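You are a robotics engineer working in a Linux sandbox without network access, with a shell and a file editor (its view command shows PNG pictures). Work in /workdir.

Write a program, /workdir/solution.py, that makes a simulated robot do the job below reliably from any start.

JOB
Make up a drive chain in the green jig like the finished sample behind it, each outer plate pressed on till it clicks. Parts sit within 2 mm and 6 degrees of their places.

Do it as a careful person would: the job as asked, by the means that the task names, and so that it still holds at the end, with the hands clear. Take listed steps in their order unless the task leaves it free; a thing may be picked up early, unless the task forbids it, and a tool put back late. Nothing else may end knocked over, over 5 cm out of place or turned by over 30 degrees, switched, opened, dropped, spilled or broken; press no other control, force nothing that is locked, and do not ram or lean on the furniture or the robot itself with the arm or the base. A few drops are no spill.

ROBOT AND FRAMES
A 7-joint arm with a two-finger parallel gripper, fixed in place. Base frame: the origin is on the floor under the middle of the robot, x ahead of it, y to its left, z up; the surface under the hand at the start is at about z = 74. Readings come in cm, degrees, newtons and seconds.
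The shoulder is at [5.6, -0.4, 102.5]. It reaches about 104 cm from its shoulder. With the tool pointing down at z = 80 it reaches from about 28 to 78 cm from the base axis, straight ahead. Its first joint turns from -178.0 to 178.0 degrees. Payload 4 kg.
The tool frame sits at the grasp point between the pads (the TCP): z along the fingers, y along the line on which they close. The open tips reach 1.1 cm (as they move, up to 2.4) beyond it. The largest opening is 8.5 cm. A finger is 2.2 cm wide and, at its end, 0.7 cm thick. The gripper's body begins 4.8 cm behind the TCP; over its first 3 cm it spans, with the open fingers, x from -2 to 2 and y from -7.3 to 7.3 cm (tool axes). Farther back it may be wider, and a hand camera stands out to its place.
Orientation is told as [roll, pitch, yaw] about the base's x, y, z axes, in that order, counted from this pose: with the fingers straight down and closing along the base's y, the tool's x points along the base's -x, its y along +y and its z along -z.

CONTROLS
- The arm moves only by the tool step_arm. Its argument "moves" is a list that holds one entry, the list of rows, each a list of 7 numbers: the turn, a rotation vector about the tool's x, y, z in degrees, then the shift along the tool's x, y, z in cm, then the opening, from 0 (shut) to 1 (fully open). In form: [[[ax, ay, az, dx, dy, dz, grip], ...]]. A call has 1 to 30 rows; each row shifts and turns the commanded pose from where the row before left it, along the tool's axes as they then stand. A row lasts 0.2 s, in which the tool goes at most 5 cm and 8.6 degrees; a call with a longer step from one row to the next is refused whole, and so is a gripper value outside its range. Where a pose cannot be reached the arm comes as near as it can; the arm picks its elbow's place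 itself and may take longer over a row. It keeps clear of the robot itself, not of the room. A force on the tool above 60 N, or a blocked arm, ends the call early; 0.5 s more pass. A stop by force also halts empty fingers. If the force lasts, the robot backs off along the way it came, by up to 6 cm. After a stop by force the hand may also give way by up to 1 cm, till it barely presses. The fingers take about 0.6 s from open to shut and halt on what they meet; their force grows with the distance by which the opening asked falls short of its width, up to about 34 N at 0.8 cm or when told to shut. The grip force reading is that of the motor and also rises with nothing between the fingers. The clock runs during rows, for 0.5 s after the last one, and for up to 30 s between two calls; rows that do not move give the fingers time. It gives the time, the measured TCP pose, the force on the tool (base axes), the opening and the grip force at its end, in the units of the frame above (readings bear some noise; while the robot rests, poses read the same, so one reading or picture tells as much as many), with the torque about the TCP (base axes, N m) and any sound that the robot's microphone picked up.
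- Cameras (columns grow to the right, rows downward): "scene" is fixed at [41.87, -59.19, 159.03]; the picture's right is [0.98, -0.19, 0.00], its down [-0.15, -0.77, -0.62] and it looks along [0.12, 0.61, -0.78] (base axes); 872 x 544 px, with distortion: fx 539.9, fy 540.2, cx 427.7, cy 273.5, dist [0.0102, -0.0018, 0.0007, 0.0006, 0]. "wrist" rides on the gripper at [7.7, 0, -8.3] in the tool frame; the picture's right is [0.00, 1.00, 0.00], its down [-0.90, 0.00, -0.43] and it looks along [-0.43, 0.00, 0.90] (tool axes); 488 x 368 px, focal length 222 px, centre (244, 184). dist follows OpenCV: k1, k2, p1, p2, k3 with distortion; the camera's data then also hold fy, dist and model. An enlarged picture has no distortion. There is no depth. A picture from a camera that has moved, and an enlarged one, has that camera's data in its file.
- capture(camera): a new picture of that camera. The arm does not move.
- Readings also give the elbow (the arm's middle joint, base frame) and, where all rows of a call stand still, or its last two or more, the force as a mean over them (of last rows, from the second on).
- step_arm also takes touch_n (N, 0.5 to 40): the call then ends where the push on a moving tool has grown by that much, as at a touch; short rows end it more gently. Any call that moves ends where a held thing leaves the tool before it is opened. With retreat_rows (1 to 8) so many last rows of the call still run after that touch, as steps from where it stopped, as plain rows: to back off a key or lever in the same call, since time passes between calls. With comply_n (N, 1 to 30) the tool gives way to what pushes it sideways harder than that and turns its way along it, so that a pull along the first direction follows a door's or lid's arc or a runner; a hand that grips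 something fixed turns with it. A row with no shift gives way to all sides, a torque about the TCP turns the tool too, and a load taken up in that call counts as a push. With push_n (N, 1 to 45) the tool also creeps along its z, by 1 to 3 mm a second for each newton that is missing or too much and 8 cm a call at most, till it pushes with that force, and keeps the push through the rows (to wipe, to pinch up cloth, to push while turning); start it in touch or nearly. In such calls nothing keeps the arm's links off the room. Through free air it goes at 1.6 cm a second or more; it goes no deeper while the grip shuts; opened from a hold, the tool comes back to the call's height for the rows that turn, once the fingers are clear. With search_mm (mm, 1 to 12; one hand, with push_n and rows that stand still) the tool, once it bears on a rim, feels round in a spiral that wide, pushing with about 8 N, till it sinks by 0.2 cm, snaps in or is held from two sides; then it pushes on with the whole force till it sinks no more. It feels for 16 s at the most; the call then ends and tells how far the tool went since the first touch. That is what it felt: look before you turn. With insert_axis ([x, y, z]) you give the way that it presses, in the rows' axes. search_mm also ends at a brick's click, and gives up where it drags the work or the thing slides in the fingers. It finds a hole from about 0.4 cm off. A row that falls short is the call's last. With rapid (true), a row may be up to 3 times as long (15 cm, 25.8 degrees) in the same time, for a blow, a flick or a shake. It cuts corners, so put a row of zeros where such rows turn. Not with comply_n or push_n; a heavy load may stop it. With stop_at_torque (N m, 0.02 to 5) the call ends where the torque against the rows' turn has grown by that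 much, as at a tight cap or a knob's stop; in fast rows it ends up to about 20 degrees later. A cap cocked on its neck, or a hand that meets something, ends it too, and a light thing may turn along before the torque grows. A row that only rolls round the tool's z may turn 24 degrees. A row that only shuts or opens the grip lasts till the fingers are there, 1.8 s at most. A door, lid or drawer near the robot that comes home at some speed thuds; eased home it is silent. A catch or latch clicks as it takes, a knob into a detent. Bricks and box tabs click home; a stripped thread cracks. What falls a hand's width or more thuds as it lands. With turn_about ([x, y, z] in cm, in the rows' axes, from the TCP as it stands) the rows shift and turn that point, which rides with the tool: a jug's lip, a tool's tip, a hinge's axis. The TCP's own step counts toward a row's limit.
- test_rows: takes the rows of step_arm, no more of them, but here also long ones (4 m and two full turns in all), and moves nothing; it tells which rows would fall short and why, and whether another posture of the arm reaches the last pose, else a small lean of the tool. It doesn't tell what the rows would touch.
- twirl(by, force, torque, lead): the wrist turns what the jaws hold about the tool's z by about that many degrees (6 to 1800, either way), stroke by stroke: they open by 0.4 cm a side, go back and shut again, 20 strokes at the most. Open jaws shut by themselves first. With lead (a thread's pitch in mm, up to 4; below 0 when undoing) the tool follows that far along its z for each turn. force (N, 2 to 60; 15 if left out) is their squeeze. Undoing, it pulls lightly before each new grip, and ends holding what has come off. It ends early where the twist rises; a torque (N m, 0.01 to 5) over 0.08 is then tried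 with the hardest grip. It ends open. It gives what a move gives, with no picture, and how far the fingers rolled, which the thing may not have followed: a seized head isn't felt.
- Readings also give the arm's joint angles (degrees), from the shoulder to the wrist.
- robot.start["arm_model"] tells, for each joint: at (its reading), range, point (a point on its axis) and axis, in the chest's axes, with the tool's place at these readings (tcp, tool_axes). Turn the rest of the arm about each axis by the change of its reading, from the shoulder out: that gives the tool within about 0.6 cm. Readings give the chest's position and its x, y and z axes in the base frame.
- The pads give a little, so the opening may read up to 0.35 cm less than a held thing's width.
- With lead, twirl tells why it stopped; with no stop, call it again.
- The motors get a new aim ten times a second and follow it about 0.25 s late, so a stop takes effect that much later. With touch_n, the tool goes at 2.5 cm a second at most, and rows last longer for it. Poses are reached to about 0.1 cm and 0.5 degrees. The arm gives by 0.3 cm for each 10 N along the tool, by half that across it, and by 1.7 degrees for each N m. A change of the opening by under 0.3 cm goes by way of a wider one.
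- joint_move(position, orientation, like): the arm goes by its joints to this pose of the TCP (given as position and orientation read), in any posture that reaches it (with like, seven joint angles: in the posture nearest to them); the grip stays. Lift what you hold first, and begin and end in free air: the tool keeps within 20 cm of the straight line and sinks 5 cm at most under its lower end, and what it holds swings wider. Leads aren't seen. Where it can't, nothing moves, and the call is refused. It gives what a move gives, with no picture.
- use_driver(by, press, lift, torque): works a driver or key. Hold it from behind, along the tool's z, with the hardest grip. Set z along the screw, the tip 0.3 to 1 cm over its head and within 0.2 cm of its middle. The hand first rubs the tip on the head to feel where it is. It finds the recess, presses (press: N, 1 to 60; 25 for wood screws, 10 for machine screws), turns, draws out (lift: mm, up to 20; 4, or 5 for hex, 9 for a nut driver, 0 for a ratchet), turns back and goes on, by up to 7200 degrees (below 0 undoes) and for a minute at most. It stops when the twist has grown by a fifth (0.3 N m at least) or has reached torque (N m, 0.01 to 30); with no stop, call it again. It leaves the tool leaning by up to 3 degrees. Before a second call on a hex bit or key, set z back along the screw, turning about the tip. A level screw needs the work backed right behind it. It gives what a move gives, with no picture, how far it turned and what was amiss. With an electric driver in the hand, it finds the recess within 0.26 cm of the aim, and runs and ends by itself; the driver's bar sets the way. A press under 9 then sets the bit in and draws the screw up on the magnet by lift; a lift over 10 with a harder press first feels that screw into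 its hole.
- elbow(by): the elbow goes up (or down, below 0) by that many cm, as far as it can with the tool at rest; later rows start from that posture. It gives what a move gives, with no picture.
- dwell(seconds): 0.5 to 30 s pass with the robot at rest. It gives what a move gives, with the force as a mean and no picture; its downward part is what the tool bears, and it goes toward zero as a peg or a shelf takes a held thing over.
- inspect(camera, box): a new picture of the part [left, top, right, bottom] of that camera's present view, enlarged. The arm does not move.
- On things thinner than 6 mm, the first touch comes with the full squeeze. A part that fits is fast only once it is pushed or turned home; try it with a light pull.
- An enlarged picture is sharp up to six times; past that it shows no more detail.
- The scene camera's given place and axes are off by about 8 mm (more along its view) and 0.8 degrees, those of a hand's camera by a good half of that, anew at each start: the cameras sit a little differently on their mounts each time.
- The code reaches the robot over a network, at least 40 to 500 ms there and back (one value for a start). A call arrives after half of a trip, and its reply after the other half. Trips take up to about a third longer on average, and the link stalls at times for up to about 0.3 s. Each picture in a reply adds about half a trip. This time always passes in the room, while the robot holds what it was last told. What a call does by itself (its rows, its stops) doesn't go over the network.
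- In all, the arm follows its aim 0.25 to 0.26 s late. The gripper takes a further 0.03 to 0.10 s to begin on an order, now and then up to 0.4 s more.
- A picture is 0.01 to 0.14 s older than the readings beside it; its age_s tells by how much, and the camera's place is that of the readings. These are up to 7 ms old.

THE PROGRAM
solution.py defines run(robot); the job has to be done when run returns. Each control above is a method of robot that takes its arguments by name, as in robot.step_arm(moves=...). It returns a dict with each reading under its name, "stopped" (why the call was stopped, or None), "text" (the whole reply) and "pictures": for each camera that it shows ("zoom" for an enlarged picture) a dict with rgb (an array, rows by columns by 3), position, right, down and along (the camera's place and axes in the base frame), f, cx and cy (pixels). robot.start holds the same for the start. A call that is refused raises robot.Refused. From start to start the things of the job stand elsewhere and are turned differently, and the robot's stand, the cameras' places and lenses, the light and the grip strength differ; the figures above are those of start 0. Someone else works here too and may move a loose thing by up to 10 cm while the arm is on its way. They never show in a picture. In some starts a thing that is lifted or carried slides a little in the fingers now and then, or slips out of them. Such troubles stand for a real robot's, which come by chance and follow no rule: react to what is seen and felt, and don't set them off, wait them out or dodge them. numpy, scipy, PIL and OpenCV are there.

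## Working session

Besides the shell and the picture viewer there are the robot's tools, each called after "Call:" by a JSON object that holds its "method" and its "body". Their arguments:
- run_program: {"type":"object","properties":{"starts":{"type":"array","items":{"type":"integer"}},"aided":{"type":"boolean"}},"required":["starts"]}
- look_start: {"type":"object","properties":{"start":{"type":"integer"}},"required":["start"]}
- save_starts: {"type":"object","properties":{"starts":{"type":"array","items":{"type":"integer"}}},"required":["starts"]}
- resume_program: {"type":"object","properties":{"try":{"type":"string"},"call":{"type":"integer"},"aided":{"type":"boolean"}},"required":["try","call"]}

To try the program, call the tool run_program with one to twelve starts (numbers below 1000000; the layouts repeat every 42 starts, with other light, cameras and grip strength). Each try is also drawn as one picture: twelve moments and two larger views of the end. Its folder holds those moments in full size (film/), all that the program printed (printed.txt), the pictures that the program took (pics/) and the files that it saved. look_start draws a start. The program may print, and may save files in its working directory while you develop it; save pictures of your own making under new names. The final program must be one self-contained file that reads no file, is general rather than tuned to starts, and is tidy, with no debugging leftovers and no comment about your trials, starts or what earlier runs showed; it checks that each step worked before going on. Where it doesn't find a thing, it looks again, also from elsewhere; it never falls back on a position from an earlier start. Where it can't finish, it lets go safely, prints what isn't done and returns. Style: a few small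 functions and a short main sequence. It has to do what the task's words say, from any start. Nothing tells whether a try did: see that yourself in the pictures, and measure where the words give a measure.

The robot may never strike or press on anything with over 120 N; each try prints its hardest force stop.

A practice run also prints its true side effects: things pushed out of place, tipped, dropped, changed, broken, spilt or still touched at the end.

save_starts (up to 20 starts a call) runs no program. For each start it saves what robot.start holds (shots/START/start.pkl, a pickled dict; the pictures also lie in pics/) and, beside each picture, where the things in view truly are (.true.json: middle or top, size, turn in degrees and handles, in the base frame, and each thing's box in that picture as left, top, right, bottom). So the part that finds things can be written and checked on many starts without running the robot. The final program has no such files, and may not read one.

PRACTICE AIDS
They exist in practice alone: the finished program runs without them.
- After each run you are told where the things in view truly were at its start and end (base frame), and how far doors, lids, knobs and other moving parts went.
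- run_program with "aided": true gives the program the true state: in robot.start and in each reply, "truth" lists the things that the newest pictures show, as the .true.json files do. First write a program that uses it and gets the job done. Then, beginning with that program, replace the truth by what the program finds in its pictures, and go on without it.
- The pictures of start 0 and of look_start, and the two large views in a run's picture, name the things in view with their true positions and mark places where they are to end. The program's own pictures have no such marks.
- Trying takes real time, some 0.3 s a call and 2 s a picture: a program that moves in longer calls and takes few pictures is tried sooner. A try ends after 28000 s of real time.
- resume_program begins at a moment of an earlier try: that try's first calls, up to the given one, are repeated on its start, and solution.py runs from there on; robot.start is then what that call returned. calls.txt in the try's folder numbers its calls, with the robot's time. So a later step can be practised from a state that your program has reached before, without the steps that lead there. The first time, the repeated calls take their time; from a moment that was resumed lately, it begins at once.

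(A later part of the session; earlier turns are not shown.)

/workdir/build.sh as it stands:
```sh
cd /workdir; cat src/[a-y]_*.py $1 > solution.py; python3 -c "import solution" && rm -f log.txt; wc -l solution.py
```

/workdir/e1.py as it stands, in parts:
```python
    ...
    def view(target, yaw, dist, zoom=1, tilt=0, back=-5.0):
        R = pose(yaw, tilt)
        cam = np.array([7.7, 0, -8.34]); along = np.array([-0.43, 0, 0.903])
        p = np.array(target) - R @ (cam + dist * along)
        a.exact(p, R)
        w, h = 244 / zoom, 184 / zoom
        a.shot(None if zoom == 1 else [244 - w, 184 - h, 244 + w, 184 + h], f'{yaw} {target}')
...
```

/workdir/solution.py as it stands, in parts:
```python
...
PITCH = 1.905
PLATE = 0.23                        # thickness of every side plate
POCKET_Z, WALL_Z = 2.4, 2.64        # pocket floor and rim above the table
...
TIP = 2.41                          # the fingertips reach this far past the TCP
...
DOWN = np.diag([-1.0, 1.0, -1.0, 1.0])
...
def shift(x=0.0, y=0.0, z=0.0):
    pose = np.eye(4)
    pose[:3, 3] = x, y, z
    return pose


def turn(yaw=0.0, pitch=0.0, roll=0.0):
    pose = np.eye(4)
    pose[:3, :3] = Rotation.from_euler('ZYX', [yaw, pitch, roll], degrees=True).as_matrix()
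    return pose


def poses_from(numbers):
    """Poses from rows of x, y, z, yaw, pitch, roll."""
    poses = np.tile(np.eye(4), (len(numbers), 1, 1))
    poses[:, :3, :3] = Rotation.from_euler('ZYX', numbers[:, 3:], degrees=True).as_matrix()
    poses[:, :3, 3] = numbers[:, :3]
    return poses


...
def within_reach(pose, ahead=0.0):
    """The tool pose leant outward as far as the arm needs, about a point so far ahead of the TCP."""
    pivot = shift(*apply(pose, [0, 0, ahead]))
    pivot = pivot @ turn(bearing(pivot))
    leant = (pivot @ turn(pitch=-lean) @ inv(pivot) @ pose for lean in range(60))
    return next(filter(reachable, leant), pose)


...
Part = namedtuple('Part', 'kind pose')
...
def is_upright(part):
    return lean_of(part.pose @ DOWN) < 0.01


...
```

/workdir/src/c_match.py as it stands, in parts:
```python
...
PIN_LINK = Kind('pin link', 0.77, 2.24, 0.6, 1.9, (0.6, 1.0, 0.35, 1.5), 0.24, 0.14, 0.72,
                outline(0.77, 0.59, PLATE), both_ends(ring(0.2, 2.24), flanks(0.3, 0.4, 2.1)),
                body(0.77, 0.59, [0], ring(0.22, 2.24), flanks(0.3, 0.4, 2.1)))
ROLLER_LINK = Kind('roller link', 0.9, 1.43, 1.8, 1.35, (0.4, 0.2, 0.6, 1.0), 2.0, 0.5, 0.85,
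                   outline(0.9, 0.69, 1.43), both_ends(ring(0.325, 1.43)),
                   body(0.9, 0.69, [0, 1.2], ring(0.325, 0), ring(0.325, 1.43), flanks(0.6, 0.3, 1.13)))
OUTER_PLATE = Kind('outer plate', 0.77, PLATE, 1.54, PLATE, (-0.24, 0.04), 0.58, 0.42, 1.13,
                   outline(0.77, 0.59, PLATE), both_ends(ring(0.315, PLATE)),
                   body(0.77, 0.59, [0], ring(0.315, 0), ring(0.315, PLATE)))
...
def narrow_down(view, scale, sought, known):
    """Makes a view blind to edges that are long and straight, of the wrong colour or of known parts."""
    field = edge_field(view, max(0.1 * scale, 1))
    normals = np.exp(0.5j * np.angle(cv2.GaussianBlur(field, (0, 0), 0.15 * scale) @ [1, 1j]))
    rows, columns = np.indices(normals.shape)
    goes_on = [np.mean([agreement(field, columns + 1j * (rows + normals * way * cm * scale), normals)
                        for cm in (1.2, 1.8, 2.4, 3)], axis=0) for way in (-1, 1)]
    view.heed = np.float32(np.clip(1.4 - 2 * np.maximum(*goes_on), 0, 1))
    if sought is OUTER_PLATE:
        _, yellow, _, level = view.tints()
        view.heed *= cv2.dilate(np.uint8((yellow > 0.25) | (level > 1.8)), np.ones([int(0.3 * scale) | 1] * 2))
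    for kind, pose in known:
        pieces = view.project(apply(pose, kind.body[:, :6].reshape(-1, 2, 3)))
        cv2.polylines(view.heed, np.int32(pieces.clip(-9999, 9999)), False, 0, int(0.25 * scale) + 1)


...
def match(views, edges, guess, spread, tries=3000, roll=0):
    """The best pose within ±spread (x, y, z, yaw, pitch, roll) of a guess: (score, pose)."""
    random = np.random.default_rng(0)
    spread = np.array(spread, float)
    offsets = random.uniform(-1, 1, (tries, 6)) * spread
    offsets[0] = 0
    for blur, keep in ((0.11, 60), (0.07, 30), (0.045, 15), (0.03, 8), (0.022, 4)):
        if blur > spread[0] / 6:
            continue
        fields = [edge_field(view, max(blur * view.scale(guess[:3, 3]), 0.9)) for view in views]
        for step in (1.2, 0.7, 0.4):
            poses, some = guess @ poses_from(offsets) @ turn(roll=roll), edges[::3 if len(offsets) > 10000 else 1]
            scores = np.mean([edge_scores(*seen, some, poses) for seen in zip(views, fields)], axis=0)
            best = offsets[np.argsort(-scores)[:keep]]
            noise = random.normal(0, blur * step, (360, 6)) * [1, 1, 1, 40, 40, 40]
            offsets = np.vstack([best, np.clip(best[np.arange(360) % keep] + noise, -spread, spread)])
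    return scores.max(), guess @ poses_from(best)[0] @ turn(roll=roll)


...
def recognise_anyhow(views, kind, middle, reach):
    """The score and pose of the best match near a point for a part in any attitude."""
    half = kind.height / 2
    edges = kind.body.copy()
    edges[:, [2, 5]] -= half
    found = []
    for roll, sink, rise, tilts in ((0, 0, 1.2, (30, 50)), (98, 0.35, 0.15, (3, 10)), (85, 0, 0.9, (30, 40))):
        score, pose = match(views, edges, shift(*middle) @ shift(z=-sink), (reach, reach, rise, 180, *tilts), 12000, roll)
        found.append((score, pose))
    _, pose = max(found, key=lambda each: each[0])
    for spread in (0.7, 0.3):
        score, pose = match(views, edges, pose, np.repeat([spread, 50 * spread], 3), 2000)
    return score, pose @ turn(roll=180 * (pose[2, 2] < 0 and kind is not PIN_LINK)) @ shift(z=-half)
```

```bash
cd /workdir; cat src/g_plan.py src/h_work.py
```

```text
# ---------------------------------------------------------------- choosing a grasp

# tool: its pose in the part's frame; width: what the fingers shut on; opening: theirs on the way in;
# feel: the fingertips first feel for what the part lies on; square: it can be fitted as it is held
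Grasp = namedtuple('Grasp', 'cost tool width opening feel square')


def hand_shape(width, opening):
    """The closing hand as blocks in the tool's frame: x from, x to, |y| from, |y| to, z down to."""
    side = opening / 2
    return np.array([[-1.1, 1.1, width / 2, side + 0.7, TIP - 0.1], [-0.8, 0.8, side, side + 1.4, 1.8],
                     [-1.6, 1.6, 0, side + 2.5, -0.9], [-1.6, 1.6, 0, side + 3.4, -1.5],
                     [-2.1, 2.1, 0, side + 4.5, -2.8], [-2.2, 2.2, 0, 7.3, -4.3],
                     [-5.8, 10.4, 0, 2.6, -7.3], [-4.4, 4.4, 0, 4.9, -7.3]])


def fill(box):
    """Points all through a box."""
    spans = [np.linspace(a, b, int((b - a) / 0.4) + 2) for a, b in zip(box.low, box.high)]
    return apply(box.pose, np.stack(np.meshgrid(*spans), -1).reshape(-1, 3))


def is_clear(tool, shape, points, room=0.12):
    """Whether the hand keeps off the table and the points on its way in along its own axis."""
    (x0, x1, y0, y1, z1), up = shape.T, tool[2]
    lowest = np.minimum(x0 * up[0], x1 * up[0]) - y1 * abs(up[1]) + z1 * up[2] + up[3]
    if lowest.min() < TABLE_Z + room or not reachable(tool):
        return False
    for batch in np.split(points, [300, 1500]):
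        x, y, z = apply(inv(tool), batch).T[..., None]
        if (np.max([x0 - x, x - x1, y0 - abs(y), abs(y) - y1, z - z1], axis=0) < room).any():
            return False
    return True


def ways_to_take(part):
    """Grasps of an upright part; only a square one, from above across it, serves to fit it."""
    kind = part.kind
    for spin, lean, (rank, lift), lobe in product(range(0, 360, 15), range(-50, 51, 5),
                                                  enumerate(kind.lifts), (0, -1, 1)):
        along, across = abs(np.cos(np.radians(spin))), abs(np.sin(np.radians(spin)))
        slope, deep = np.tan(np.radians(abs(lean))), kind.pinch - lift
        near = -deep * slope
        far = min(deep / max(slope, 1e-6), 2.2 * np.hypot(1, slope) + near)
        if far - near < max(0.7, 1.7 * along * (lobe == 0)) or lobe and across > 0.55:
            continue
        side = 1 if lean < 0 else -1
        corner = shift(lobe * PITCH / 2) @ turn(spin) @ shift(-side * (near + far) / 2, 0, lift)
        yield Grasp(rank + abs(lean) / 4 + 6 * along * across + 20 * abs(lobe),
                    corner @ turn(pitch=lean) @ DOWN @ shift(-side * 1.1, 0, -TIP),
                    kind.width, max(kind.width, 1.0) + PITCH * across * (lobe == 0) + 0.9,
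                    feel=0 < lift < 0.1, square=abs(lean) <= 10 and spin % 180 == 0 and lobe == 0)


def ways_to_salvage(part):
    """Grasps of a part however it lies, good only for setting it down somewhere else."""
    kind, pose = part
    middle = inv(pose) @ shift(*apply(pose, [0, 0, kind.height / 2]))
    pads = np.array(list(product(np.arange(-1.6, 1.7, 0.2), np.arange(-0.6, 1.3, 0.1))))
    for spin, lean, roll in product(range(0, 360, 10), range(-48, 49, 8), (0, -12, 12)):
        frame = middle @ turn(spin, lean, roll) @ DOWN
        skew = np.degrees(np.arcsin([abs(frame[2, 1]), abs(frame[:2, 1]).min()]))
        if skew[0] > 20:
            continue
        cost = abs(lean) / 6 + abs(roll) / 3 + skew.sum() / 3 + max(0, lean_of(frame) - 60) / 2
        x, y, z = apply(inv(frame), kind.body[:, :3]).T + [[0], [1], [0]] * kind.body[:, 6]
        on_pad = np.minimum(1.1 - abs(x - pads[:, :1]), pads[:, 1:] - z)
        sides = [np.where(on_pad > -0.15, sign * y, -9).max(1, keepdims=True) for sign in (1, -1)]
        holds = np.minimum(*(np.where(sign * y > side - 0.1, on_pad, -9).max(1)
                             for sign, side in zip((1, -1), sides)))
        for (aside, depth), hold, left, right in zip(pads, holds, *np.squeeze(sides)):
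            if 0.1 < hold < 0.7 and left + right > 0.55:
                yield Grasp(cost + 25 * (0.7 - hold), frame @ shift(aside, (left - right) / 2, depth - TIP),
                            left + right, left + right + 0.8, feel=hold < 0.25, square=False)


def home_of(arm, slot, tool):
    """The tool's pose when the part that it holds sits in its place; None if out of reach."""
    ways = (slot.pose @ turn(spin) @ tool for spin in (0, 180))
    ways = [way for way in ways if reachable(shift(z=slot.kind.lead) @ way)]
    return min(ways, key=lambda way: abs(arm.turns_to(way)[1]), default=None)


def plan_grasp(bench, part, slot, ways, room):
    """The easiest of these ways that the hand has room for, or None."""
    def wrist(grasp):
        return abs(bench.arm.turns_to(part.pose @ grasp.tool)[1])

    def rated(grasp):
        if grasp.square and home_of(bench.arm, slot, shift(z=0.6) @ grasp.tool) is not None:
            return grasp._replace(cost=grasp.cost - 20 + wrist(grasp) / 180)
        return grasp._replace(square=False)

    points = np.vstack([fill(box) for box in bench.boxes(without=part)])
    distances = norm(points - part.pose[:3, 3], axis=1)
    points = points[np.argsort(distances)[:(distances < 20).sum()]]
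    for grasp in sorted(map(rated, ways(part)), key=lambda grasp: grasp.cost):
        tool = part.pose @ grasp.tool
        if is_clear(tool, hand_shape(grasp.width, grasp.opening), points, room):
            if wrist(grasp) < 155 - lean_of(tool) * (not grasp.square):
                return grasp
    return None


def standing(held, spot):
    """The tool's pose that puts the held part on a spot, as upright as the hand's lean allows."""
    tool = spot @ inv(held.pose)
    pivot = shift(*spot[:3, 3]) @ turn(heading(tool[:2, 2]))
    tool = pivot @ turn(pitch=max(0, lean_of(tool) - 42)) @ inv(pivot) @ tool
    ends = np.vstack([apply(held.pose, held.kind.body[:, :3]), corners((-1.1, -1, TIP), (1.1, 1, TIP))])
    return shift(z=TABLE_Z - apply(tool, ends)[:, 2].min()) @ tool


def free_spot(bench, held):
    """A tool pose that stands the held part on the table with room all round it."""
    points = np.vstack([fill(box) for box in bench.boxes()])
    middle = bench.jig[:3, 3]
    spots = [shift(*(pose[:3, 3] + share * (middle - pose[:3, 3]))[:2], TABLE_Z)
             for _, pose in bench.first_seen for share in np.arange(0, 0.8, 0.1)]
    shape = hand_shape(held.kind.width, bench.arm.opening + 4)
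    here, may_topple = bench.arm.pose, lean_of(inv(held.pose)) > 70
    for room, spot in product((7, 5, 3.5), sorted(spots, key=lambda spot: apart(spot, here))):
        roomy = norm(points[:, :2] - spot[:2, 3], axis=1).min() > room
        if roomy and 38 < norm(spot[:2, 3] - SHOULDER[:2]) < 68:
            for swing in (0, 90, -90, 180):
                yaw = heading((here @ held.pose)[:2, 0]) + bearing(spot) - bearing(here) + swing
                tool = standing(held, spot @ turn(yaw))
                sideways = abs(wrap(heading(tool[:2, 2]) - bearing(spot), 180)) > 44
                if (sideways or not may_topple) and is_clear(tool, shape[2:], points):
                    return tool
    raise Trouble('there is no free spot on the table')

# ---------------------------------------------------------------- handling

FAR_PLACES = [(x, -14, 180) for x in (-40, -14, 14, 40)] + [(x, 23, 180) for x in (40, 14, -14, -40)]


def options(bench, slot):
    """The parts that may go into a place, with the ways and the room to grasp them, best first."""
    parts = sorted((part for part in bench.loose if part.kind is slot.kind),
                   key=lambda part: (part is not bench.found_again, apart(part.pose, slot.pose)))
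    return ([(part, ways_to_salvage, 0.12) for part in parts if not is_upright(part)]
            + [(part, ways, 0.12) for ways in (ways_to_take, ways_to_salvage) for part in filter(is_upright, parts)]
            + [(part, ways_to_salvage, 0.03) for part in parts])


def choose(bench, slot):
    """The part nearest to a place that the hand can get at, and its grasp; looks round if need be."""
    searches = [lambda: None, bench.survey] + [partial(bench.scan, *place) for place in FAR_PLACES]
    searches += [partial(bench.hunt, slot.kind, *place) for place in bench.mishaps[:-4:-1]]
    for search in searches:
        search()
        for part, ways, room in options(bench, slot):
            grasp = plan_grasp(bench, part, slot, ways, room)
            if grasp:
                return part, grasp
    raise Trouble(f'no {slot.kind.name} was found that the hand can get at')


def take(bench, part, grasp):
    """Looks closely at a part and lifts it; gives it in the tool's frame."""
    arm, (kind, pose) = bench.arm, part
    bench.loose = [other for other in bench.loose if other is not part]
    tool = pose @ grasp.tool
    arm.travel(tool @ shift(z=-min(8, (CRUISE_Z - tool[2, 3]) / -tool[2, 2])))
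    arm.grip(grasp.opening)
    if is_upright(part):
        view = arm.look(pose @ shift(z=kind.height / 2))
        likeness, seen = recognise([view], kind, pose, (1.0, 1.0, 0, 20, 0, 0))
        if likeness > 0.65:
            pose, tool = seen, seen @ grasp.tool
        elif part is not bench.found_again:
            raise Mishap(f'the {kind.name} is not where it was seen')
    arm.move(tool @ shift(z=-2.6))
    arm.settle(tool @ shift(z=-2.6))
    if arm.move(tool, step=0.5, touch_n=6) and arm.pose[2, 3] > tool[2, 3] + 0.3:
        arm.move(arm.pose @ shift(z=-3))
        raise Mishap(f'the fingers met something on their way to the {kind.name}')
    arm.settle(tool)
    if grasp.feel and arm.move(shift(z=-0.5) @ arm.pose, step=0.1, touch_n=2):
        arm.move(shift(z=-0.8) @ arm.pose)      # bearing down, the tips do not ride over a thin plate
    held = inv(arm.pose) @ pose
    if grasp.square:
        held[:3, :3], held[1, 3] = grasp.tool[:3, :3].T, 0
    arm.grip(0)
    if not arm.holds():
        release(arm)
        raise Mishap(f'the fingers shut beside the {kind.name}')
    arm.move(shift(z=1) @ arm.pose, step=0.5)
    arm.move(arm.pose @ shift(z=-2.5))
    return Part(kind, held)


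def carry(arm, goal):
    if arm.holds():
        arm.travel(goal)
    if not arm.holds():
        raise Mishap('a part slipped out of the fingers')
    if norm(arm.pose[:3, 3] - goal[:3, 3]) > 1:
        raise Trouble('the arm could not get to where it was sent')


def release(arm):
    arm.grip(arm.reply['grip_width'] + 0.9)
    arm.move(arm.pose @ shift(z=-3), step=1.5)


def under_hand(bench):
    """The place under the fingertips, in the jig's frame."""
    return apply(inv(bench.jig) @ bench.arm.pose, [0, 0, TIP])[:2]


def set_down(bench, held):
    """Stands the held part on a free spot near the robot."""
    tool = free_spot(bench, held)
    carry(bench.arm, shift(z=1.2) @ tool)
    bench.arm.move(shift(z=-0.7) @ tool, step=0.2, touch_n=3)
    release(bench.arm)
    if not any(part.kind is held.kind for part in bench.scan(*under_hand(bench))):
        raise Mishap(f'the {held.kind.name} does not stand where it was put down')


def seat(arm, held, slot):
    """Lowers the held part into its place, feeling for it if it catches; tells whether it went in."""
    kind, home = slot.kind, home_of(arm, slot, inv(held.pose))
    hover = shift(z=kind.lead + 0.6) @ home
    carry(arm, hover)
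    arm.settle(hover)
    arm.move(shift(z=-0.3) @ home, step=0.2, touch_n=4, comply_n=2)
    if arm.holds() and arm.pose[2, 3] > home[2, 3] + kind.slack:
        arm.play([np.zeros(6)] * 8, push_n=8, search_mm=3, insert_axis=list(-arm.pose[2, :3]))
    if arm.pose[2, 3] > home[2, 3] + kind.slack + 0.4:
        arm.move(shift(z=4) @ arm.pose, step=1.0)
        return False
    release(arm)
    return True


def sits(arm, slot):
    """Whether the part shows in its place, from where the hand is or from the other side."""
    for other_side in (False, True):
        if other_side:
            arm.travel(within_reach(raised(arm.pose) @ turn(180)))
        view = arm.look(slot.pose @ shift(z=slot.kind.height / 2))
        if match([view], slot.kind.rim, slot.pose, (0.18, 0.18, 0, 5, 0, 0), 600)[0] > 0.5:
            return True
    return False


def press(arm, slot):
    """Presses an outer plate on till it clicks, with the fingertips on either side of its pins."""
    ways = [within_reach(slot.pose @ shift(z=PLATE) @ turn(spin) @ DOWN @ shift(z=-TIP), TIP) for spin in (0, 180)]
    home, clicks = min(ways, key=lambda way: abs(arm.turns_to(way)[1])), arm.clicks
    arm.grip(0.85)
    arm.move(shift(z=1) @ home)
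    arm.settle(shift(z=1) @ home)
    arm.move(shift(z=-0.3) @ home, step=0.2, touch_n=4, comply_n=2)
    for force in (15, 30, 45):
        if arm.clicks == clicks:
            arm.play([np.zeros(6)] * 4, push_n=force, comply_n=2)
    arm.move(shift(z=4) @ arm.pose, step=1.5)
    if arm.clicks == clicks:
        raise Trouble('an outer plate did not click')


def try_fitting(bench, slot):
    """One go at bringing a part into its place; tells whether it is there now."""
    arm, clicks = bench.arm, bench.arm.clicks
    part, grasp = choose(bench, slot)
    held = take(bench, part, grasp)
    if not (grasp.square and seat(arm, held, slot)):
        set_down(bench, held)
        return False
    if arm.clicks > clicks:
        return True
    if not sits(arm, slot):
        bench.loose.append(Part(slot.kind, slot.pose @ shift(z=slot.kind.slack)))
        return False
    if slot.kind is OUTER_PLATE:
        press(arm, slot)
    return True


def fit(bench, slot):
    """Fits a part; after a mishap it looks for the part where the hand is and tries again."""
    for _ in range(12):
        try:
            if try_fitting(bench, slot):
                bench.fitted.append(slot)
                return
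        except Mishap as mishap:
            print('Trying again:', mishap)
            bench.mishaps.append(under_hand(bench))
            bench.hunt(slot.kind, *bench.mishaps[-1])
    raise Trouble(f'the next {slot.kind.name} could not be fitted')


def slots(jig):
    """Every part's place, in the order of assembly."""
    layers = ((PIN_LINK, 4, POCKET_Z), (ROLLER_LINK, 5, WALL_Z), (OUTER_PLATE, 4, WALL_Z + ROLLER_LINK.height))
    return [Part(kind, jig @ shift(k * PITCH, 0, z)) for kind, end, z in layers for k in range(-end, end + 1, 2)]


def withdraw(arm):
    """Puts down whatever is still held and takes the hand clear."""
    if arm.holds():
        arm.move(shift(z=TABLE_Z + TIP - arm.pose[2, 3]) @ arm.pose, step=0.3, touch_n=3)
        release(arm)
    arm.travel(within_reach(shift(z=10) @ raised(arm.pose)))


def run(robot):
    arm, to_do = Arm(robot), slots(np.eye(4))
    try:
        arm.unwind()
        bench = Bench(arm, calibrate(arm, find_jig(arm)))
        for slot in slots(bench.jig):
            fit(bench, slot)
            to_do.pop(0)
        print('The chain is made up.')
    except (Trouble, robot.Refused) as trouble:
        print(f'Stopped: {trouble}. Not fitted:', dict(Counter(slot.kind.name for slot in to_do)))
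    withdraw(arm)
```

```bash
cd /workdir; cat harness.py exp_slip.py; cat hl.sh sh.sh odd.py
```

```text
# ---- development logging
import pickle as _pk, functools as _ft, time as _tm
np.set_printoptions(precision=2, suppress=True, linewidth=200)
_L = open('log.txt', 'w'); _S = dict(n=0, truth=None, jig=None, t=0, looks=[], ctx='', arm=None)
def _log(*a):
    print(f"[{_S['n']:4d} {_S['t']:6.1f}]", *a, file=_L, flush=True)
class _Spy:
    def __init__(s, robot): s._r = robot; s.start = robot.start; s.Refused = robot.Refused
    def __getattr__(s, name):
        def call(**kw):
            r = getattr(s._r, name)(**kw); _S['n'] += 1; _S['t'] = r.get('time', _S['t'])
            if r.get('truth') is not None and name in ('capture', 'inspect'): _S['truth'] = r['truth']
            if name in ('capture', 'inspect'): _S['pic'] = _S['n']
            else:
                odd = [l[:170] for l in r['text'].split('\n') if not l.startswith(('time', 'position', 'orientation', 'force', 'wrist_t', 'grip_', 'joint', 'elbow', 'chest', 'truth')) and l.strip()]
                o = {k: v for k, v in kw.items() if k != 'moves'}
                _log('   .', len(kw['moves'][0]) if 'moves' in kw else name, o or '', r['position'], 'F', r['force'], 'w', r['grip_width'], 'j7', '/'.join(str(round(r['joint angles'][i])) for i in (0, 2, 6)), '|'.join(odd))
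            return r
        return call
def _true(name, p):
    T = [t for t in _S['truth'] or [] if t['name'] == name]
    if not T: return ''
    t = min(T, key=lambda t: norm(np.array(t['centre']) - p))
    return f"TRUE d{np.array(t['centre']) - p} yaw {t['yaw']} tilt {t['tilt']} z {t['foot_top_z']}"
_match = match
def match(views, edges, guess, spread, *a, **k):
    sc, po = _match(views, edges, guess, spread, *a, **k); view = views[0]
    if edges.shape[1] > 7: return sc, po
    kind = next((q for q in (PIN_LINK, ROLLER_LINK, OUTER_PLATE) if q.rim is edges or (len(edges) == len(q.rim) + len(q.marks) and np.allclose(edges[-len(q.marks):], q.marks))), None)
    _S['looks'].append(dict(pic=_S['pic'], pose=view.pose.copy(), kind=kind and kind.name, guess=guess, spread=spread, score=sc, found=po, ctx=_S['ctx'], truth=_S['truth'], tool=_S['arm'].pose.copy(), width=_S['arm'].reply['grip_width']))
    if kind and (_S['ctx'] != 'scan' or sc > 0.6 * kind.usual):
        _log(f"  match {_S['ctx']} {kind.name} {sc:.2f} off", numbers_of(inv(guess) @ po), 'at', numbers_of(po)[:4], _true(kind.name, apply(po, [0, 0, kind.height / 2])))
    return sc, po
_ra = recognise_anyhow; _H = []
def recognise_anyhow(views, kind, middle, reach):
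    sc, po = _ra(views, kind, middle, reach); c = apply(po, [0, 0, kind.height / 2])
    if not _H or _H[-1]['id'] != _S['pic']:
        _H.append(dict(id=_S['pic'], kind=kind.name, middle=middle, reach=reach, truth=_S['truth'], jig=_S['jig'], found=[], known=[(p.kind.name, p.pose) for p in _S['bench'].loose + _S['bench'].fitted],
            views=[dict(rgb=v.rgb.astype(np.uint8), pose=v.pose, f=v.f, centre=v.centre) for v in views]))
    _H[-1]['found'].append((middle, sc, po))
    _log(f"  anyhow {'close' if reach < 1.5 else 'cell'} {kind.name} {sc:.2f} tilt {lean_of(po @ DOWN):.0f} jig", apply(inv(_S['jig']), c), _true(kind.name, c))
    return sc, po
_binit = Bench.__init__
def _bi(s, *a): _binit(s, *a); _S['bench'] = s
Bench.__init__ = _bi
def _wrap(owner, name, show=lambda a, r: ''):
    f = owner[name] if isinstance(owner, dict) else getattr(owner, name)
    @_ft.wraps(f)
    def g(*a, **k):
        old, _S['ctx'] = _S['ctx'], name
        _log('>', name, *[x.kind.name if isinstance(x, Part) else x.name for x in a if isinstance(x, (Part, Kind))])
        try: r = f(*a, **k)
        except (Mishap, Trouble) as e:
            if not getattr(e, 'told', 0): _log('NOTE', name, type(e).__name__, e); e.told = 1
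            raise
        finally: _S['ctx'] = old
        m = show(a, r)
        if m: _log('<', name, m)
        return r
    owner.__setitem__(name, g) if isinstance(owner, dict) else setattr(owner, name, g)
def _cal(a, r):
    _S['jig'] = r
    return f"jig {numbers_of(r)[:4].round(3).tolist()} mount {numbers_of(a[0].mount)}"
_G = globals()
_wrap(_G, 'calibrate', _cal)
def _odd():
    return ' '.join(f"NOTE odd {t['name']} {t['centre']} yaw {t['yaw']} tilt {t['tilt']}" for t in _S['truth'] or [] if t['tilt'] > 5 and t['tilt'] < 175)
_wrap(Bench, 'scan', lambda a, r: ' '.join(p.kind.name[0] for p in a[0].loose) + ' ' + _odd())
_wrap(Bench, 'hunt')
_wrap(_G, 'take', lambda a, r: f"cost {a[2].cost:.1f} w {a[2].width:.1f} feel {a[2].feel} lean {lean_of(a[1].pose @ a[2].tool):.0f}/{lean_of(a[2].tool):.0f} held {r and numbers_of(r.pose)}")
for _n in ('set_down', 'fit', 'seat', 'press', 'sits', 'choose', 'try_fitting'):
    if _n in _G: _wrap(_G, _n, lambda a, r: str(r) if isinstance(r, bool) else '')
_init = Arm.__init__
def _i(s, robot):
    _init(s, robot)
    if _S['arm'] is None: _S['arm'] = s
Arm.__init__ = _i
_run = run
def run(robot):
    t0 = _tm.time()
    try: _run(_Spy(robot))
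    finally:
        _pk.dump(dict(looks=_S['looks'], jig=_S['jig'], mount=_S['arm'].mount), open('looks.pkl', 'wb'))
        if _H: _pk.dump(_H, open('hunts.pkl', 'wb'))
        _log('real seconds', round(_tm.time() - t0), 'cpu', round(_tm.process_time()))

_carry = carry; _X = dict(rnd=None, n=0, at=None)
def carry(arm, goal):
    if _X['rnd'] is None:
        _X['rnd'] = r = np.random.default_rng(int(abs(arm.first_pose[0, 3]) * 1000 + abs(arm.first_pose[1, 3]) * 77))
        _X['at'] = {int(r.integers(0, 5)), int(r.integers(5, 11)), *map(int, r.choice(range(11, 16), 2, replace=False))}
    r, n = _X['rnd'], len(_S['bench'].fitted)
    if n in _X['at'] and arm.holds():
        _X['at'].remove(n); share = r.choice([0, 0, 0.1, 0.25, 0.5, 0.8]); up = raised(arm.pose)
        way = (goal[:3, 3] - up[:3, 3]) * share * [1, 1, 0]
        arm.travel(within_reach(shift(*way) @ up @ shift(z=TIP) @ turn(*r.uniform(-18, 18, 3)) @ shift(z=-TIP)))
        arm.grip(arm.reply['grip_width'] + 1.5); arm.grip(0); _log('NOTE induced drop', share)
    _carry(arm, goal)
for f in "$@"; do echo "== $f"; grep -E 'NOTE [a-z_]+ (Mishap|Trouble)|induced|anyhow close|left the tool|out of reach|< take cost -?[0-9]\.|< take cost [0-9]|feel True|real sec' runs/$f/log.txt | sed -E 's/ +/ /g; s/^\[ ?([0-9]+) [0-9.]+\]/\1/; s/ held \[.*//; s/; the commanded.*//; s/ F \[.*stopped in/ /; s/outer plate/O/; s/pin link/P/; s/roller link/R/; s/NOTE //; s/anyhow //; s/ yaw [-0-9.]+//; s/take Mishap//; s/ z \[.*//; s/the fingers //' | grep -v 'carry\|seat Mishap\|set_down Mishap a part' | cut -c1-130; done
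awk -v a=$2 -v b=$3 '{n=substr($0,2,4)+0} n>=a && n<=b' /workdir/runs/$1/log.txt | grep -v 'match scan' | sed 's/  */ /g; s/; the commanded pose.*//; s/mean force: \[[^]]*\]//; s/stopped in row [0-9]*: the force on.*/TOUCH/' | cut -c1-${4:-200}; echo
import re,sys
for f in sys.argv[1:]:
    print('==',f.split('/')[1]); L=open(f).read().split('\n'); snaps=0
    for l in L:
        s=re.sub(' +',' ',l)
        snaps+='heard: snap' in l
        if '   . ' in l:
            rest=l.split(' j7 ')[1].split(' ',1)[1]
            keep=[x for x in rest.split('|') if x and not x.startswith(('mean force','the tool went','heard: snap')) and 'changed by as much' not in x and 'sank and bears' not in x]
            if keep: print(s.split(' F ')[0][:70],'w',l.split(' w ')[1].split()[0],'|'.join(keep)[:110])
        elif '< seat False' in l or '< sits False' in l or 'NOTE' in l: print(s[:200])
    print('  snaps',snaps,'scans',sum('> scan' in l for l in L),'searches',sum('search_mm' in l for l in L),'restaged',sum('> set_down' in l for l in L),L[-2][13:])
```

```bash
cd /workdir; cp -r src src_v3; sh build.sh; awk 'length>110 {print FILENAME":"FNR": "length}' src/*.py; python3 -m pyflakes solution.py 2>&1 | head; for n in $(grep -oE '^[A-Z_, ]+ =' solution.py | tr -d '=,' ); do c=$(grep -cw $n solution.py); [ $c -lt 2 ] && echo unused $n; done; for n in $(grep -oE 'def [a-z_]+' solution.py | cut -c5-); do c=$(grep -cw $n solution.py); [ $c -lt 2 ] && echo unused $n; done
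```

```text
956 solution.py
src/c_match.py:91: 111
src/c_match.py:125: 114
src/c_match.py:146: 122
src/h_work.py:12: 116
src/h_work.py:121: 115
src/h_work.py:169: 111
src/h_work.py:170: 113
python3.13: No module named pyflakes
unused run
```

```bash
cd /workdir; python3 - <<'E'
import re
def sub(f,a,b):
    s=open(f).read(); assert s.count(a)==1,(f,a); open(f,'w').write(s.replace(a,b))
sub('src/c_match.py',"""        view.heed *= cv2.dilate(np.uint8((yellow > 0.25) | (level > 1.8)), np.ones([int(0.3 * scale) | 1] * 2))
""","""        brass = np.uint8((yellow > 0.25) | (level > 1.8))
        view.heed *= cv2.dilate(brass, np.ones([int(0.3 * scale) | 1] * 2))
""")
sub('src/c_match.py',"""            poses, some = guess @ poses_from(offsets) @ turn(roll=roll), edges[::3 if len(offsets) > 10000 else 1]
""","""            poses = guess @ poses_from(offsets) @ turn(roll=roll)
            some = edges[::3] if len(offsets) > 10000 else edges
""")
sub('src/c_match.py',"""    found = []
    for roll, sink, rise, tilts in ((0, 0, 1.2, (30, 50)), (98, 0.35, 0.15, (3, 10)), (85, 0, 0.9, (30, 40))):
        score, pose = match(views, edges, shift(*middle) @ shift(z=-sink), (reach, reach, rise, 180, *tilts), 12000, roll)
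        found.append((score, pose))
""","""    attitudes = (0, 0, 1.2, (30, 50)), (98, 0.35, 0.15, (3, 10)), (85, 0, 0.9, (30, 40))
    found = [match(views, edges, shift(*middle) @ shift(z=-sink), (reach, reach, rise, 180, *tilts),
                   12000, roll) for roll, sink, rise, tilts in attitudes]
""")
sub('src/h_work.py',"""    return ([(part, ways_to_salvage, 0.12) for part in parts if not is_upright(part)]
            + [(part, ways, 0.12) for ways in (ways_to_take, ways_to_salvage) for part in filter(is_upright, parts)]
            + [(part, ways_to_salvage, 0.03) for part in parts])
""","""    upright = [part for part in parts if is_upright(part)]
    return ([(part, ways_to_salvage, 0.12) for part in parts if not is_upright(part)]
            + [(part, ways, 0.12) for ways in (ways_to_take, ways_to_salvage) for part in upright]
            + [(part, ways_to_salvage, 0.03) for part in parts])
""")
sub('src/h_work.py',"""    ways = [within_reach(slot.pose @ shift(z=PLATE) @ turn(spin) @ DOWN @ shift(z=-TIP), TIP) for spin in (0, 180)]
""","""    top = slot.pose @ shift(z=PLATE)
    ways = [within_reach(top @ turn(spin) @ DOWN @ shift(z=-TIP), TIP) for spin in (0, 180)]
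""")
sub('src/h_work.py',"""    layers = ((PIN_LINK, 4, POCKET_Z), (ROLLER_LINK, 5, WALL_Z), (OUTER_PLATE, 4, WALL_Z + ROLLER_LINK.height))
    return [Part(kind, jig @ shift(k * PITCH, 0, z)) for kind, end, z in layers for k in range(-end, end + 1, 2)]
""","""    layers = (PIN_LINK, 4, POCKET_Z), (ROLLER_LINK, 5, WALL_Z), (OUTER_PLATE, 4, WALL_Z + ROLLER_LINK.height)
    return [Part(kind, jig @ shift(k * PITCH, 0, z))
            for kind, end, z in layers for k in range(-end, end + 1, 2)]
""")
E
sed -i -e :a -e '/^\n*$/{$d;N;ba' -e '}' src/b_view.py; head -3 src/c_match.py; sh build.sh; awk 'length>110 {print FILENAME":"FNR": "length}' src/*.py; grep -n -B3 -- '^# -----' solution.py | head -60; sh build.sh "harness.py exp_slip.py"
```

```text
# ---------------------------------------------------------------- the parts and their looks

958 solution.py
40-    """A step failed in a way that another try may mend."""
41-
42-
43:# ---------------------------------------------------------------- geometry
--
95-    return np.array(list(product(*zip(low, high))), float)
96-
97-
98:# ---------------------------------------------------------------- pictures
--
170-            best = (score[i, j], shift(*grid[i, j, :2], TABLE_Z) @ turn(yaw))
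171-    return best
172-
173:# ---------------------------------------------------------------- the parts and their looks
--
322-        score, pose = match(views, edges, pose, np.repeat([spread, 50 * spread], 3), 2000)
323-    return score, pose @ turn(roll=180 * (pose[2, 2] < 0 and kind is not PIN_LINK)) @ shift(z=-half)
324-
325:# ---------------------------------------------------------------- the arm
--
431-        box = [int(edge) for edge in np.r_[middle - half, middle + half].round()]
432-        return View(self.robot.inspect(camera='wrist', box=box)['pictures']['zoom'], self.mount)
433-
434:# ---------------------------------------------------------------- finding the jig
--
487-    arm.mount, jig = solution(fit.x)
488-    return jig
489-
490:# ---------------------------------------------------------------- finding the loose parts
--
630-                self.loose.append(self.found_again)
631-                return
632-
633:# ---------------------------------------------------------------- choosing a grasp
--
762-                    return tool
763-    raise Trouble('there is no free spot on the table')
764-
765:# ---------------------------------------------------------------- handling
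1058 solution.py
```

```bash
cd /workdir; for f in src/[c-h]_*.py; do sed -i '1i\\' $f; done; sh build.sh; grep -n -B3 -- '^# -----' solution.py | tail -12; sh build.sh "harness.py exp_slip.py"
```

```text
964 solution.py
493-
494:# ---------------------------------------------------------------- finding the loose parts
--
635-                return
636-
637-
638:# ---------------------------------------------------------------- choosing a grasp
--
768-    raise Trouble('there is no free spot on the table')
769-
770-
771:# ---------------------------------------------------------------- handling
1064 solution.py
```

Call:
{"method": "run_program", "body": {"starts": [1,33,59,26,8,47], "aided": true}}

```text
start 1: the program ran to its end; ended at 1774 s after 975 calls; force stops 0; side effects: none; picture: runs/018_start1/film.png
truly, at the start (base frame, cm): pin link middle [60.8, 43.8, 75.1], turned 152.0 degrees; pin link middle [44.3, 15.9, 75.1], turned 170.0 degrees; pin link middle [59.4, 36.9, 75.1], turned -122.0 degrees; pin link middle [69.2, 30.8, 75.1], turned -145.0 degrees; pin link middle [71.5, 14.4, 75.1], turned -147.0 degrees; roller link middle [51.2, 22.4, 74.7], turned 60.0 degrees; roller link middle [63.7, -23.6, 74.7], turned -94.0 degrees; roller link middle [47.1, 8.4, 74.7], turned -158.0 degrees; roller link middle [47.7, -4.2, 74.7], turned -136.0 degrees; roller link middle [66.3, -9.8, 74.7], turned 59.0 degrees; roller link middle [64.9, -18.2, 74.7], turned 144.0 degrees; outer plate middle [58.0, 18.2, 75.3], turned -91.0 degrees; outer plate middle [57.9, 11.6, 75.3], turned -91.0 degrees; outer plate middle [57.8, 5.0, 75.3], turned -91.0 degrees; outer plate middle [57.7, -1.6, 75.3], turned -91.0 degrees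; outer plate middle [57.6, -8.2, 75.3], turned -91.0 degrees
truly, at the end (base frame, cm): pin link middle [64.0, -0.6, 77.5], turned 90.0 degrees; pin link middle [64.0, 10.8, 77.5], turned 90.0 degrees; pin link middle [64.0, 3.2, 77.5], turned -90.0 degrees; pin link middle [64.0, 7.0, 77.5], turned -90.0 degrees; pin link middle [64.0, 14.6, 77.5], turned -90.0 degrees; roller link middle [64.0, 16.5, 77.3], turned 91.0 degrees; roller link middle [64.0, -2.5, 77.3], turned -90.0 degrees; roller link middle [64.0, 12.7, 77.4], turned -91.0 degrees; roller link middle [64.0, 5.1, 77.4], turned -90.0 degrees; roller link middle [64.0, 8.9, 77.4], turned 91.0 degrees; roller link middle [64.0, 1.3, 77.4], turned 91.0 degrees; outer plate middle [64.0, 7.0, 78.2], turned -90.0 degrees; outer plate middle [64.0, 14.6, 78.2], turned -90.0 degrees; outer plate middle [64.0, 10.8, 78.2], turned -90.0 degrees; outer plate middle [60.2, 0.5, 74.8], turned -91.0 degrees; outer plate middle [64.0, 3.2, 78.2], turned -90.0 degrees
Trying again: a part slipped out of the fingers
Trying again: the pin link does not stand where it was put down
Trying again: the pin link does not stand where it was put down
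Trying again: a part slipped out of the fingers
Trying again: a part slipped out of the fingers
Trying again: a part slipped out of the fingers
Trying again: the fingers met something on their way to the outer plate
Stopped: no outer plate was found that the hand can get at. Not fitted: {'outer plate': 1}

start 33: the program ran to its end; ended at 1962 s after 1133 calls; force stops 0; side effects: none; picture: runs/018_start33/film.png
truly, at the start (base frame, cm): pin link middle [36.7, 43.9, 75.1], turned 169.0 degrees; pin link middle [46.6, 28.7, 75.1], turned 107.0 degrees; pin link middle [56.8, 54.7, 75.1], turned 128.0 degrees; pin link middle [43.7, 58.5, 75.1], turned -123.0 degrees; pin link middle [40.6, 34.8, 75.1], turned -39.0 degrees; roller link middle [50.3, 5.8, 74.7], turned -83.0 degrees; roller link middle [85.1, 16.4, 74.7], turned 12.0 degrees; roller link middle [73.2, 24.3, 74.7], turned -68.0 degrees; roller link middle [49.9, -4.1, 74.7], turned 74.0 degrees; roller link middle [43.4, 19.3, 74.7], turned 146.0 degrees; roller link middle [67.7, 9.6, 74.7], turned 114.0 degrees; outer plate middle [58.5, 39.8, 75.3], turned -99.0 degrees; outer plate middle [57.5, 33.2, 75.3], turned -99.0 degrees; outer plate middle [56.5, 26.7, 75.3], turned -99.0 degrees; outer plate middle [55.5, 20.2, 75.3], turned -99.0 degrees; outer plate middle [54.4, 13.7, 75.3], turned -99.0 degrees
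truly, at the end (base frame, cm): pin link middle [64.0, 23.2, 77.5], turned -90.0 degrees; pin link middle [64.0, 34.6, 77.5], turned 90.0 degrees; pin link middle [64.0, 27.0, 77.5], turned 90.0 degrees; pin link middle [64.0, 19.4, 77.5], turned -90.0 degrees; pin link middle [64.0, 30.8, 77.5], turned 89.0 degrees; roller link middle [64.0, 25.1, 77.4], turned -91.0 degrees; roller link middle [64.0, 17.5, 77.4], turned 88.0 degrees; roller link middle [64.0, 36.5, 77.4], turned -90.0 degrees; roller link middle [64.0, 21.3, 77.4], turned 91.0 degrees; roller link middle [64.0, 28.9, 77.4], turned -90.0 degrees; roller link middle [64.0, 32.7, 77.4], turned -91.0 degrees; outer plate middle [59.6, 45.1, 75.3], turned -101.0 degrees; outer plate middle [64.0, 34.6, 78.2], turned -90.0 degrees; outer plate middle [64.0, 30.8, 78.2], turned -90.0 degrees; outer plate middle [59.4, 23.6, 74.1], turned 84.0 degrees; outer plate middle [58.6, 18.7, 74.4], turned -96.0 degrees
Trying again: a part slipped out of the fingers
Trying again: the fingers shut beside the pin link
Trying again: a part slipped out of the fingers
Trying again: the roller link does not stand where it was put down
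Trying again: a part slipped out of the fingers
Trying again: a part slipped out of the fingers
Trying again: the fingers shut beside the outer plate
Trying again: the fingers shut beside the outer plate
Trying again: the fingers shut beside the outer plate
Trying again: the fingers shut beside the outer plate
Trying again: the fingers shut beside the outer plate
Trying again: the fingers shut beside the outer plate
Trying again: the fingers shut beside the outer plate
Trying again: the fingers shut beside the outer plate
Trying again: the fingers shut beside the outer plate
Trying again: the fingers shut beside the outer plate
Trying again: the fingers shut beside the outer plate
Stopped: the next outer plate could not be fitted. Not fitted: {'outer plate': 3}

start 59: the program ran to its end; ended at 1878 s after 856 calls; force stops 0; side effects: none; picture: runs/018_start59/film.png
truly, at the start (base frame, cm): pin link middle [65.3, 39.0, 75.1], turned -78.0 degrees; pin link middle [72.2, 30.7, 75.1], turned 142.0 degrees; pin link middle [53.7, 19.6, 75.1], turned 33.0 degrees; pin link middle [64.8, 47.2, 75.1], turned -36.0 degrees; pin link middle [89.7, 33.7, 75.1], turned -132.0 degrees; roller link middle [51.7, 3.0, 74.7], turned 102.0 degrees; roller link middle [76.1, 15.6, 74.7], turned -141.0 degrees; roller link middle [63.7, -14.6, 74.7], turned -149.0 degrees; roller link middle [65.5, -23.2, 74.7], turned -133.0 degrees; roller link middle [56.7, -18.5, 74.7], turned -18.0 degrees; roller link middle [78.2, -9.7, 74.7], turned 69.0 degrees; outer plate middle [63.0, 22.4, 75.3], turned -89.0 degrees; outer plate middle [63.1, 15.8, 75.3], turned -89.0 degrees; outer plate middle [63.1, 9.2, 75.3], turned -89.0 degrees; outer plate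 middle [63.2, 2.6, 75.3], turned -89.0 degrees; outer plate middle [63.2, -4.0, 75.3], turned -89.0 degrees
truly, at the end (base frame, cm): pin link middle [69.0, 12.0, 77.5], turned -91.0 degrees; pin link middle [69.0, 19.6, 77.5], turned -90.0 degrees; pin link middle [69.0, 15.8, 77.5], turned 91.0 degrees; pin link middle [69.0, 4.3, 77.5], turned -89.0 degrees; pin link middle [69.0, 8.2, 77.5], turned -91.0 degrees; roller link middle [69.0, 17.7, 77.4], turned 90.0 degrees; roller link middle [69.0, 21.5, 77.3], turned -90.0 degrees; roller link middle [69.0, 10.0, 77.4], turned -90.0 degrees; roller link middle [69.0, 2.4, 77.4], turned -89.0 degrees; roller link middle [69.0, 6.2, 77.4], turned 91.0 degrees; roller link middle [69.0, 13.9, 77.4], turned -90.0 degrees; outer plate middle [69.0, 19.6, 78.2], turned -89.0 degrees; outer plate middle [69.0, 15.8, 78.2], turned -88.0 degrees; outer plate middle [69.0, 12.0, 78.2], turned -91.0 degrees; outer plate middle [63.2, 11.8, 76.0], turned -81.0 degrees; outer plate middle [69.0, 8.2, 78.2], turned -91.0 degrees
Trying again: a part slipped out of the fingers
Trying again: the fingers shut beside the pin link
Trying again: a part slipped out of the fingers
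Trying again: a part slipped out of the fingers
Trying again: a part slipped out of the fingers
Stopped: no outer plate was found that the hand can get at. Not fitted: {'outer plate': 1}

start 26: the program ran to its end; ended at 1141 s after 688 calls; force stops 0; side effects: none; picture: runs/018_start26/film.png
truly, at the start (base frame, cm): pin link middle [70.7, 17.9, 75.1], turned 170.0 degrees; pin link middle [50.4, 24.8, 75.1], turned 129.0 degrees; pin link middle [57.3, 23.1, 75.1], turned 33.0 degrees; pin link middle [65.7, 35.5, 75.1], turned 25.0 degrees; pin link middle [48.1, 3.3, 75.1], turned 91.0 degrees; roller link middle [45.4, -24.4, 74.7], turned 70.0 degrees; roller link middle [45.1, -2.8, 74.7], turned 83.0 degrees; roller link middle [64.1, -23.7, 74.7], turned -94.0 degrees; roller link middle [54.4, -21.9, 74.7], turned -174.0 degrees; roller link middle [71.4, -6.1, 74.7], turned 132.0 degrees; roller link middle [68.2, -15.7, 74.7], turned -16.0 degrees; outer plate middle [54.7, 13.1, 75.3], turned -89.0 degrees; outer plate middle [54.8, 6.5, 75.3], turned -89.0 degrees; outer plate middle [54.9, -0.1, 75.3], turned -89.0 degrees; outer plate middle [55.1, -6.7, 75.3], turned -89.0 degrees; outer plate middle [55.2, -13.3, 75.3], turned -89.0 degrees
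truly, at the end (base frame, cm): pin link middle [64.0, 14.6, 77.5], turned -90.0 degrees; pin link middle [64.0, 3.2, 77.5], turned 89.0 degrees; pin link middle [64.0, 10.8, 77.5], turned -90.0 degrees; pin link middle [64.0, -0.7, 77.5], turned -90.0 degrees; pin link middle [64.0, 7.0, 77.5], turned 90.0 degrees; roller link middle [64.0, -2.6, 77.4], turned 90.0 degrees; roller link middle [64.0, 12.7, 77.4], turned 90.0 degrees; roller link middle [64.0, 1.2, 77.4], turned -90.0 degrees; roller link middle [64.0, 5.1, 77.4], turned 90.0 degrees; roller link middle [64.0, 16.6, 77.4], turned -90.0 degrees; roller link middle [64.0, 8.9, 77.4], turned -90.0 degrees; outer plate middle [64.0, 14.6, 78.2], turned -90.0 degrees; outer plate middle [64.0, 10.8, 78.2], turned -90.0 degrees; outer plate middle [64.0, 3.2, 78.2], turned -90.0 degrees; outer plate middle [64.0, 7.0, 78.2], turned -90.0 degrees; outer plate middle [64.0, -0.7, 78.2], turned -90.0 degrees
Trying again: a part slipped out of the fingers
Trying again: a part slipped out of the fingers
Trying again: the fingers shut beside the roller link
Trying again: a part slipped out of the fingers
Trying again: a part slipped out of the fingers
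Trying again: a part slipped out of the fingers
The chain is made up.

start 8: the program ran to its end; ended at 2223 s after 1104 calls; force stops 0; side effects: none; picture: runs/018_start8/film.png
truly, at the start (base frame, cm): pin link middle [79.4, 22.9, 75.1], turned -123.0 degrees; pin link middle [56.5, 23.4, 75.1], turned -64.0 degrees; pin link middle [62.2, 32.1, 75.1], turned 129.0 degrees; pin link middle [56.9, 42.6, 75.1], turned 124.0 degrees; pin link middle [72.2, 35.0, 75.1], turned -117.0 degrees; roller link middle [61.3, -19.0, 74.7], turned 0.0 degrees; roller link middle [76.7, -6.6, 74.7], turned -139.0 degrees; roller link middle [82.5, -16.9, 74.7], turned 138.0 degrees; roller link middle [89.7, -15.8, 74.7], turned -91.0 degrees; roller link middle [74.6, 7.9, 74.7], turned -158.0 degrees; roller link middle [54.4, -25.5, 74.7], turned 9.0 degrees; outer plate middle [59.8, 16.3, 75.3], turned -95.0 degrees; outer plate middle [59.3, 9.7, 75.3], turned -95.0 degrees; outer plate middle [58.7, 3.1, 75.3], turned -95.0 degrees; outer plate middle [58.2, -3.5, 75.3], turned -95.0 degrees; outer plate middle [57.6, -10.0, 75.3], turned -95.0 degrees
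truly, at the end (base frame, cm): pin link middle [69.0, 14.7, 77.5], turned -90.0 degrees; pin link middle [69.0, 10.8, 77.5], turned -90.0 degrees; pin link middle [69.0, 7.0, 77.5], turned 89.0 degrees; pin link middle [69.0, -0.6, 77.5], turned 90.0 degrees; pin link middle [69.0, 3.2, 77.5], turned 90.0 degrees; roller link middle [69.0, 8.9, 77.4], turned -90.0 degrees; roller link middle [69.0, 12.8, 77.4], turned 90.0 degrees; roller link middle [69.0, 5.1, 77.4], turned 91.0 degrees; roller link middle [69.0, 1.3, 77.4], turned -90.0 degrees; roller link middle [69.0, 16.6, 77.4], turned 90.0 degrees; roller link middle [69.0, -2.5, 77.4], turned -90.0 degrees; outer plate middle [69.0, 14.7, 78.2], turned -90.0 degrees; outer plate middle [69.0, 10.8, 78.2], turned -90.0 degrees; outer plate middle [69.0, 7.0, 78.2], turned -91.0 degrees; outer plate middle [58.4, -5.7, 74.5], turned -96.0 degrees; outer plate middle [69.0, 3.2, 78.2], turned -90.0 degrees
Trying again: a part slipped out of the fingers
Trying again: the pin link does not stand where it was put down
Trying again: a part slipped out of the fingers
Trying again: a part slipped out of the fingers
Trying again: a part slipped out of the fingers
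Trying again: a part slipped out of the fingers
Trying again: the fingers shut beside the outer plate
Trying again: a part slipped out of the fingers
Trying again: the fingers shut beside the outer plate
Trying again: a part slipped out of the fingers
Trying again: a part slipped out of the fingers
Stopped: no outer plate was found that the hand can get at. Not fitted: {'outer plate': 1}

start 47: the program ran to its end; ended at 1661 s after 1104 calls; force stops 1, the hardest at 60 N; side effects: none; picture: runs/018_start47/film.png
truly, at the start (base frame, cm): pin link middle [58.8, 44.2, 75.1], turned -27.0 degrees; pin link middle [75.3, 17.5, 75.1], turned 4.0 degrees; pin link middle [48.0, 30.3, 75.1], turned 96.0 degrees; pin link middle [74.8, 34.5, 75.1], turned -37.0 degrees; pin link middle [55.7, 30.7, 75.1], turned -11.0 degrees; roller link middle [76.1, 3.0, 74.7], turned -18.0 degrees; roller link middle [51.0, 14.4, 74.7], turned 58.0 degrees; roller link middle [77.0, -15.3, 74.7], turned -84.0 degrees; roller link middle [51.2, 21.1, 74.7], turned 60.0 degrees; roller link middle [57.8, -21.7, 74.7], turned -23.0 degrees; roller link middle [42.0, -7.4, 74.7], turned -94.0 degrees; outer plate middle [59.5, 25.2, 75.3], turned -90.0 degrees; outer plate middle [59.5, 18.6, 75.3], turned -90.0 degrees; outer plate middle [59.5, 12.0, 75.3], turned -90.0 degrees; outer plate middle [59.5, 5.4, 75.3], turned -90.0 degrees; outer plate middle [59.5, -1.2, 75.3], turned -90.0 degrees
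truly, at the end (base frame, cm): pin link middle [69.0, 4.4, 77.5], turned -90.0 degrees; pin link middle [69.0, 19.6, 77.5], turned 89.0 degrees; pin link middle [69.0, 8.2, 77.5], turned 90.0 degrees; pin link middle [69.0, 12.0, 77.5], turned -90.0 degrees; pin link middle [69.0, 15.8, 77.5], turned 90.0 degrees; roller link middle [69.0, 17.7, 77.4], turned 90.0 degrees; roller link middle [69.0, 13.9, 77.4], turned 91.0 degrees; roller link middle [69.0, 10.1, 77.4], turned 90.0 degrees; roller link middle [69.0, 21.5, 77.4], turned 90.0 degrees; roller link middle [69.0, 6.3, 77.4], turned 90.0 degrees; roller link middle [69.0, 2.5, 77.4], turned -91.0 degrees; outer plate middle [69.0, 4.4, 78.2], turned 90.0 degrees; outer plate middle [69.0, 19.6, 78.2], turned -90.0 degrees; outer plate middle [69.0, 15.8, 78.2], turned -90.0 degrees; outer plate middle [69.0, 12.0, 78.2], turned -90.0 degrees; outer plate middle [69.0, 8.2, 78.2], turned -90.0 degrees
Trying again: a part slipped out of the fingers
Trying again: a part slipped out of the fingers
Trying again: a part slipped out of the fingers
Trying again: a part slipped out of the fingers
Trying again: a part slipped out of the fingers
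Trying again: a part slipped out of the fingers
Trying again: the fingers met something on their way to the outer plate
Trying again: the fingers shut beside the outer plate
Trying again: the fingers shut beside the outer plate
Trying again: a part slipped out of the fingers
Trying again: a part slipped out of the fingers
Trying again: a part slipped out of the fingers
Trying again: a part slipped out of the fingers
Trying again: a part slipped out of the fingers
Trying again: the fingers shut beside the outer plate
Trying again: the outer plate is not where it was seen
The chain is made up.
```

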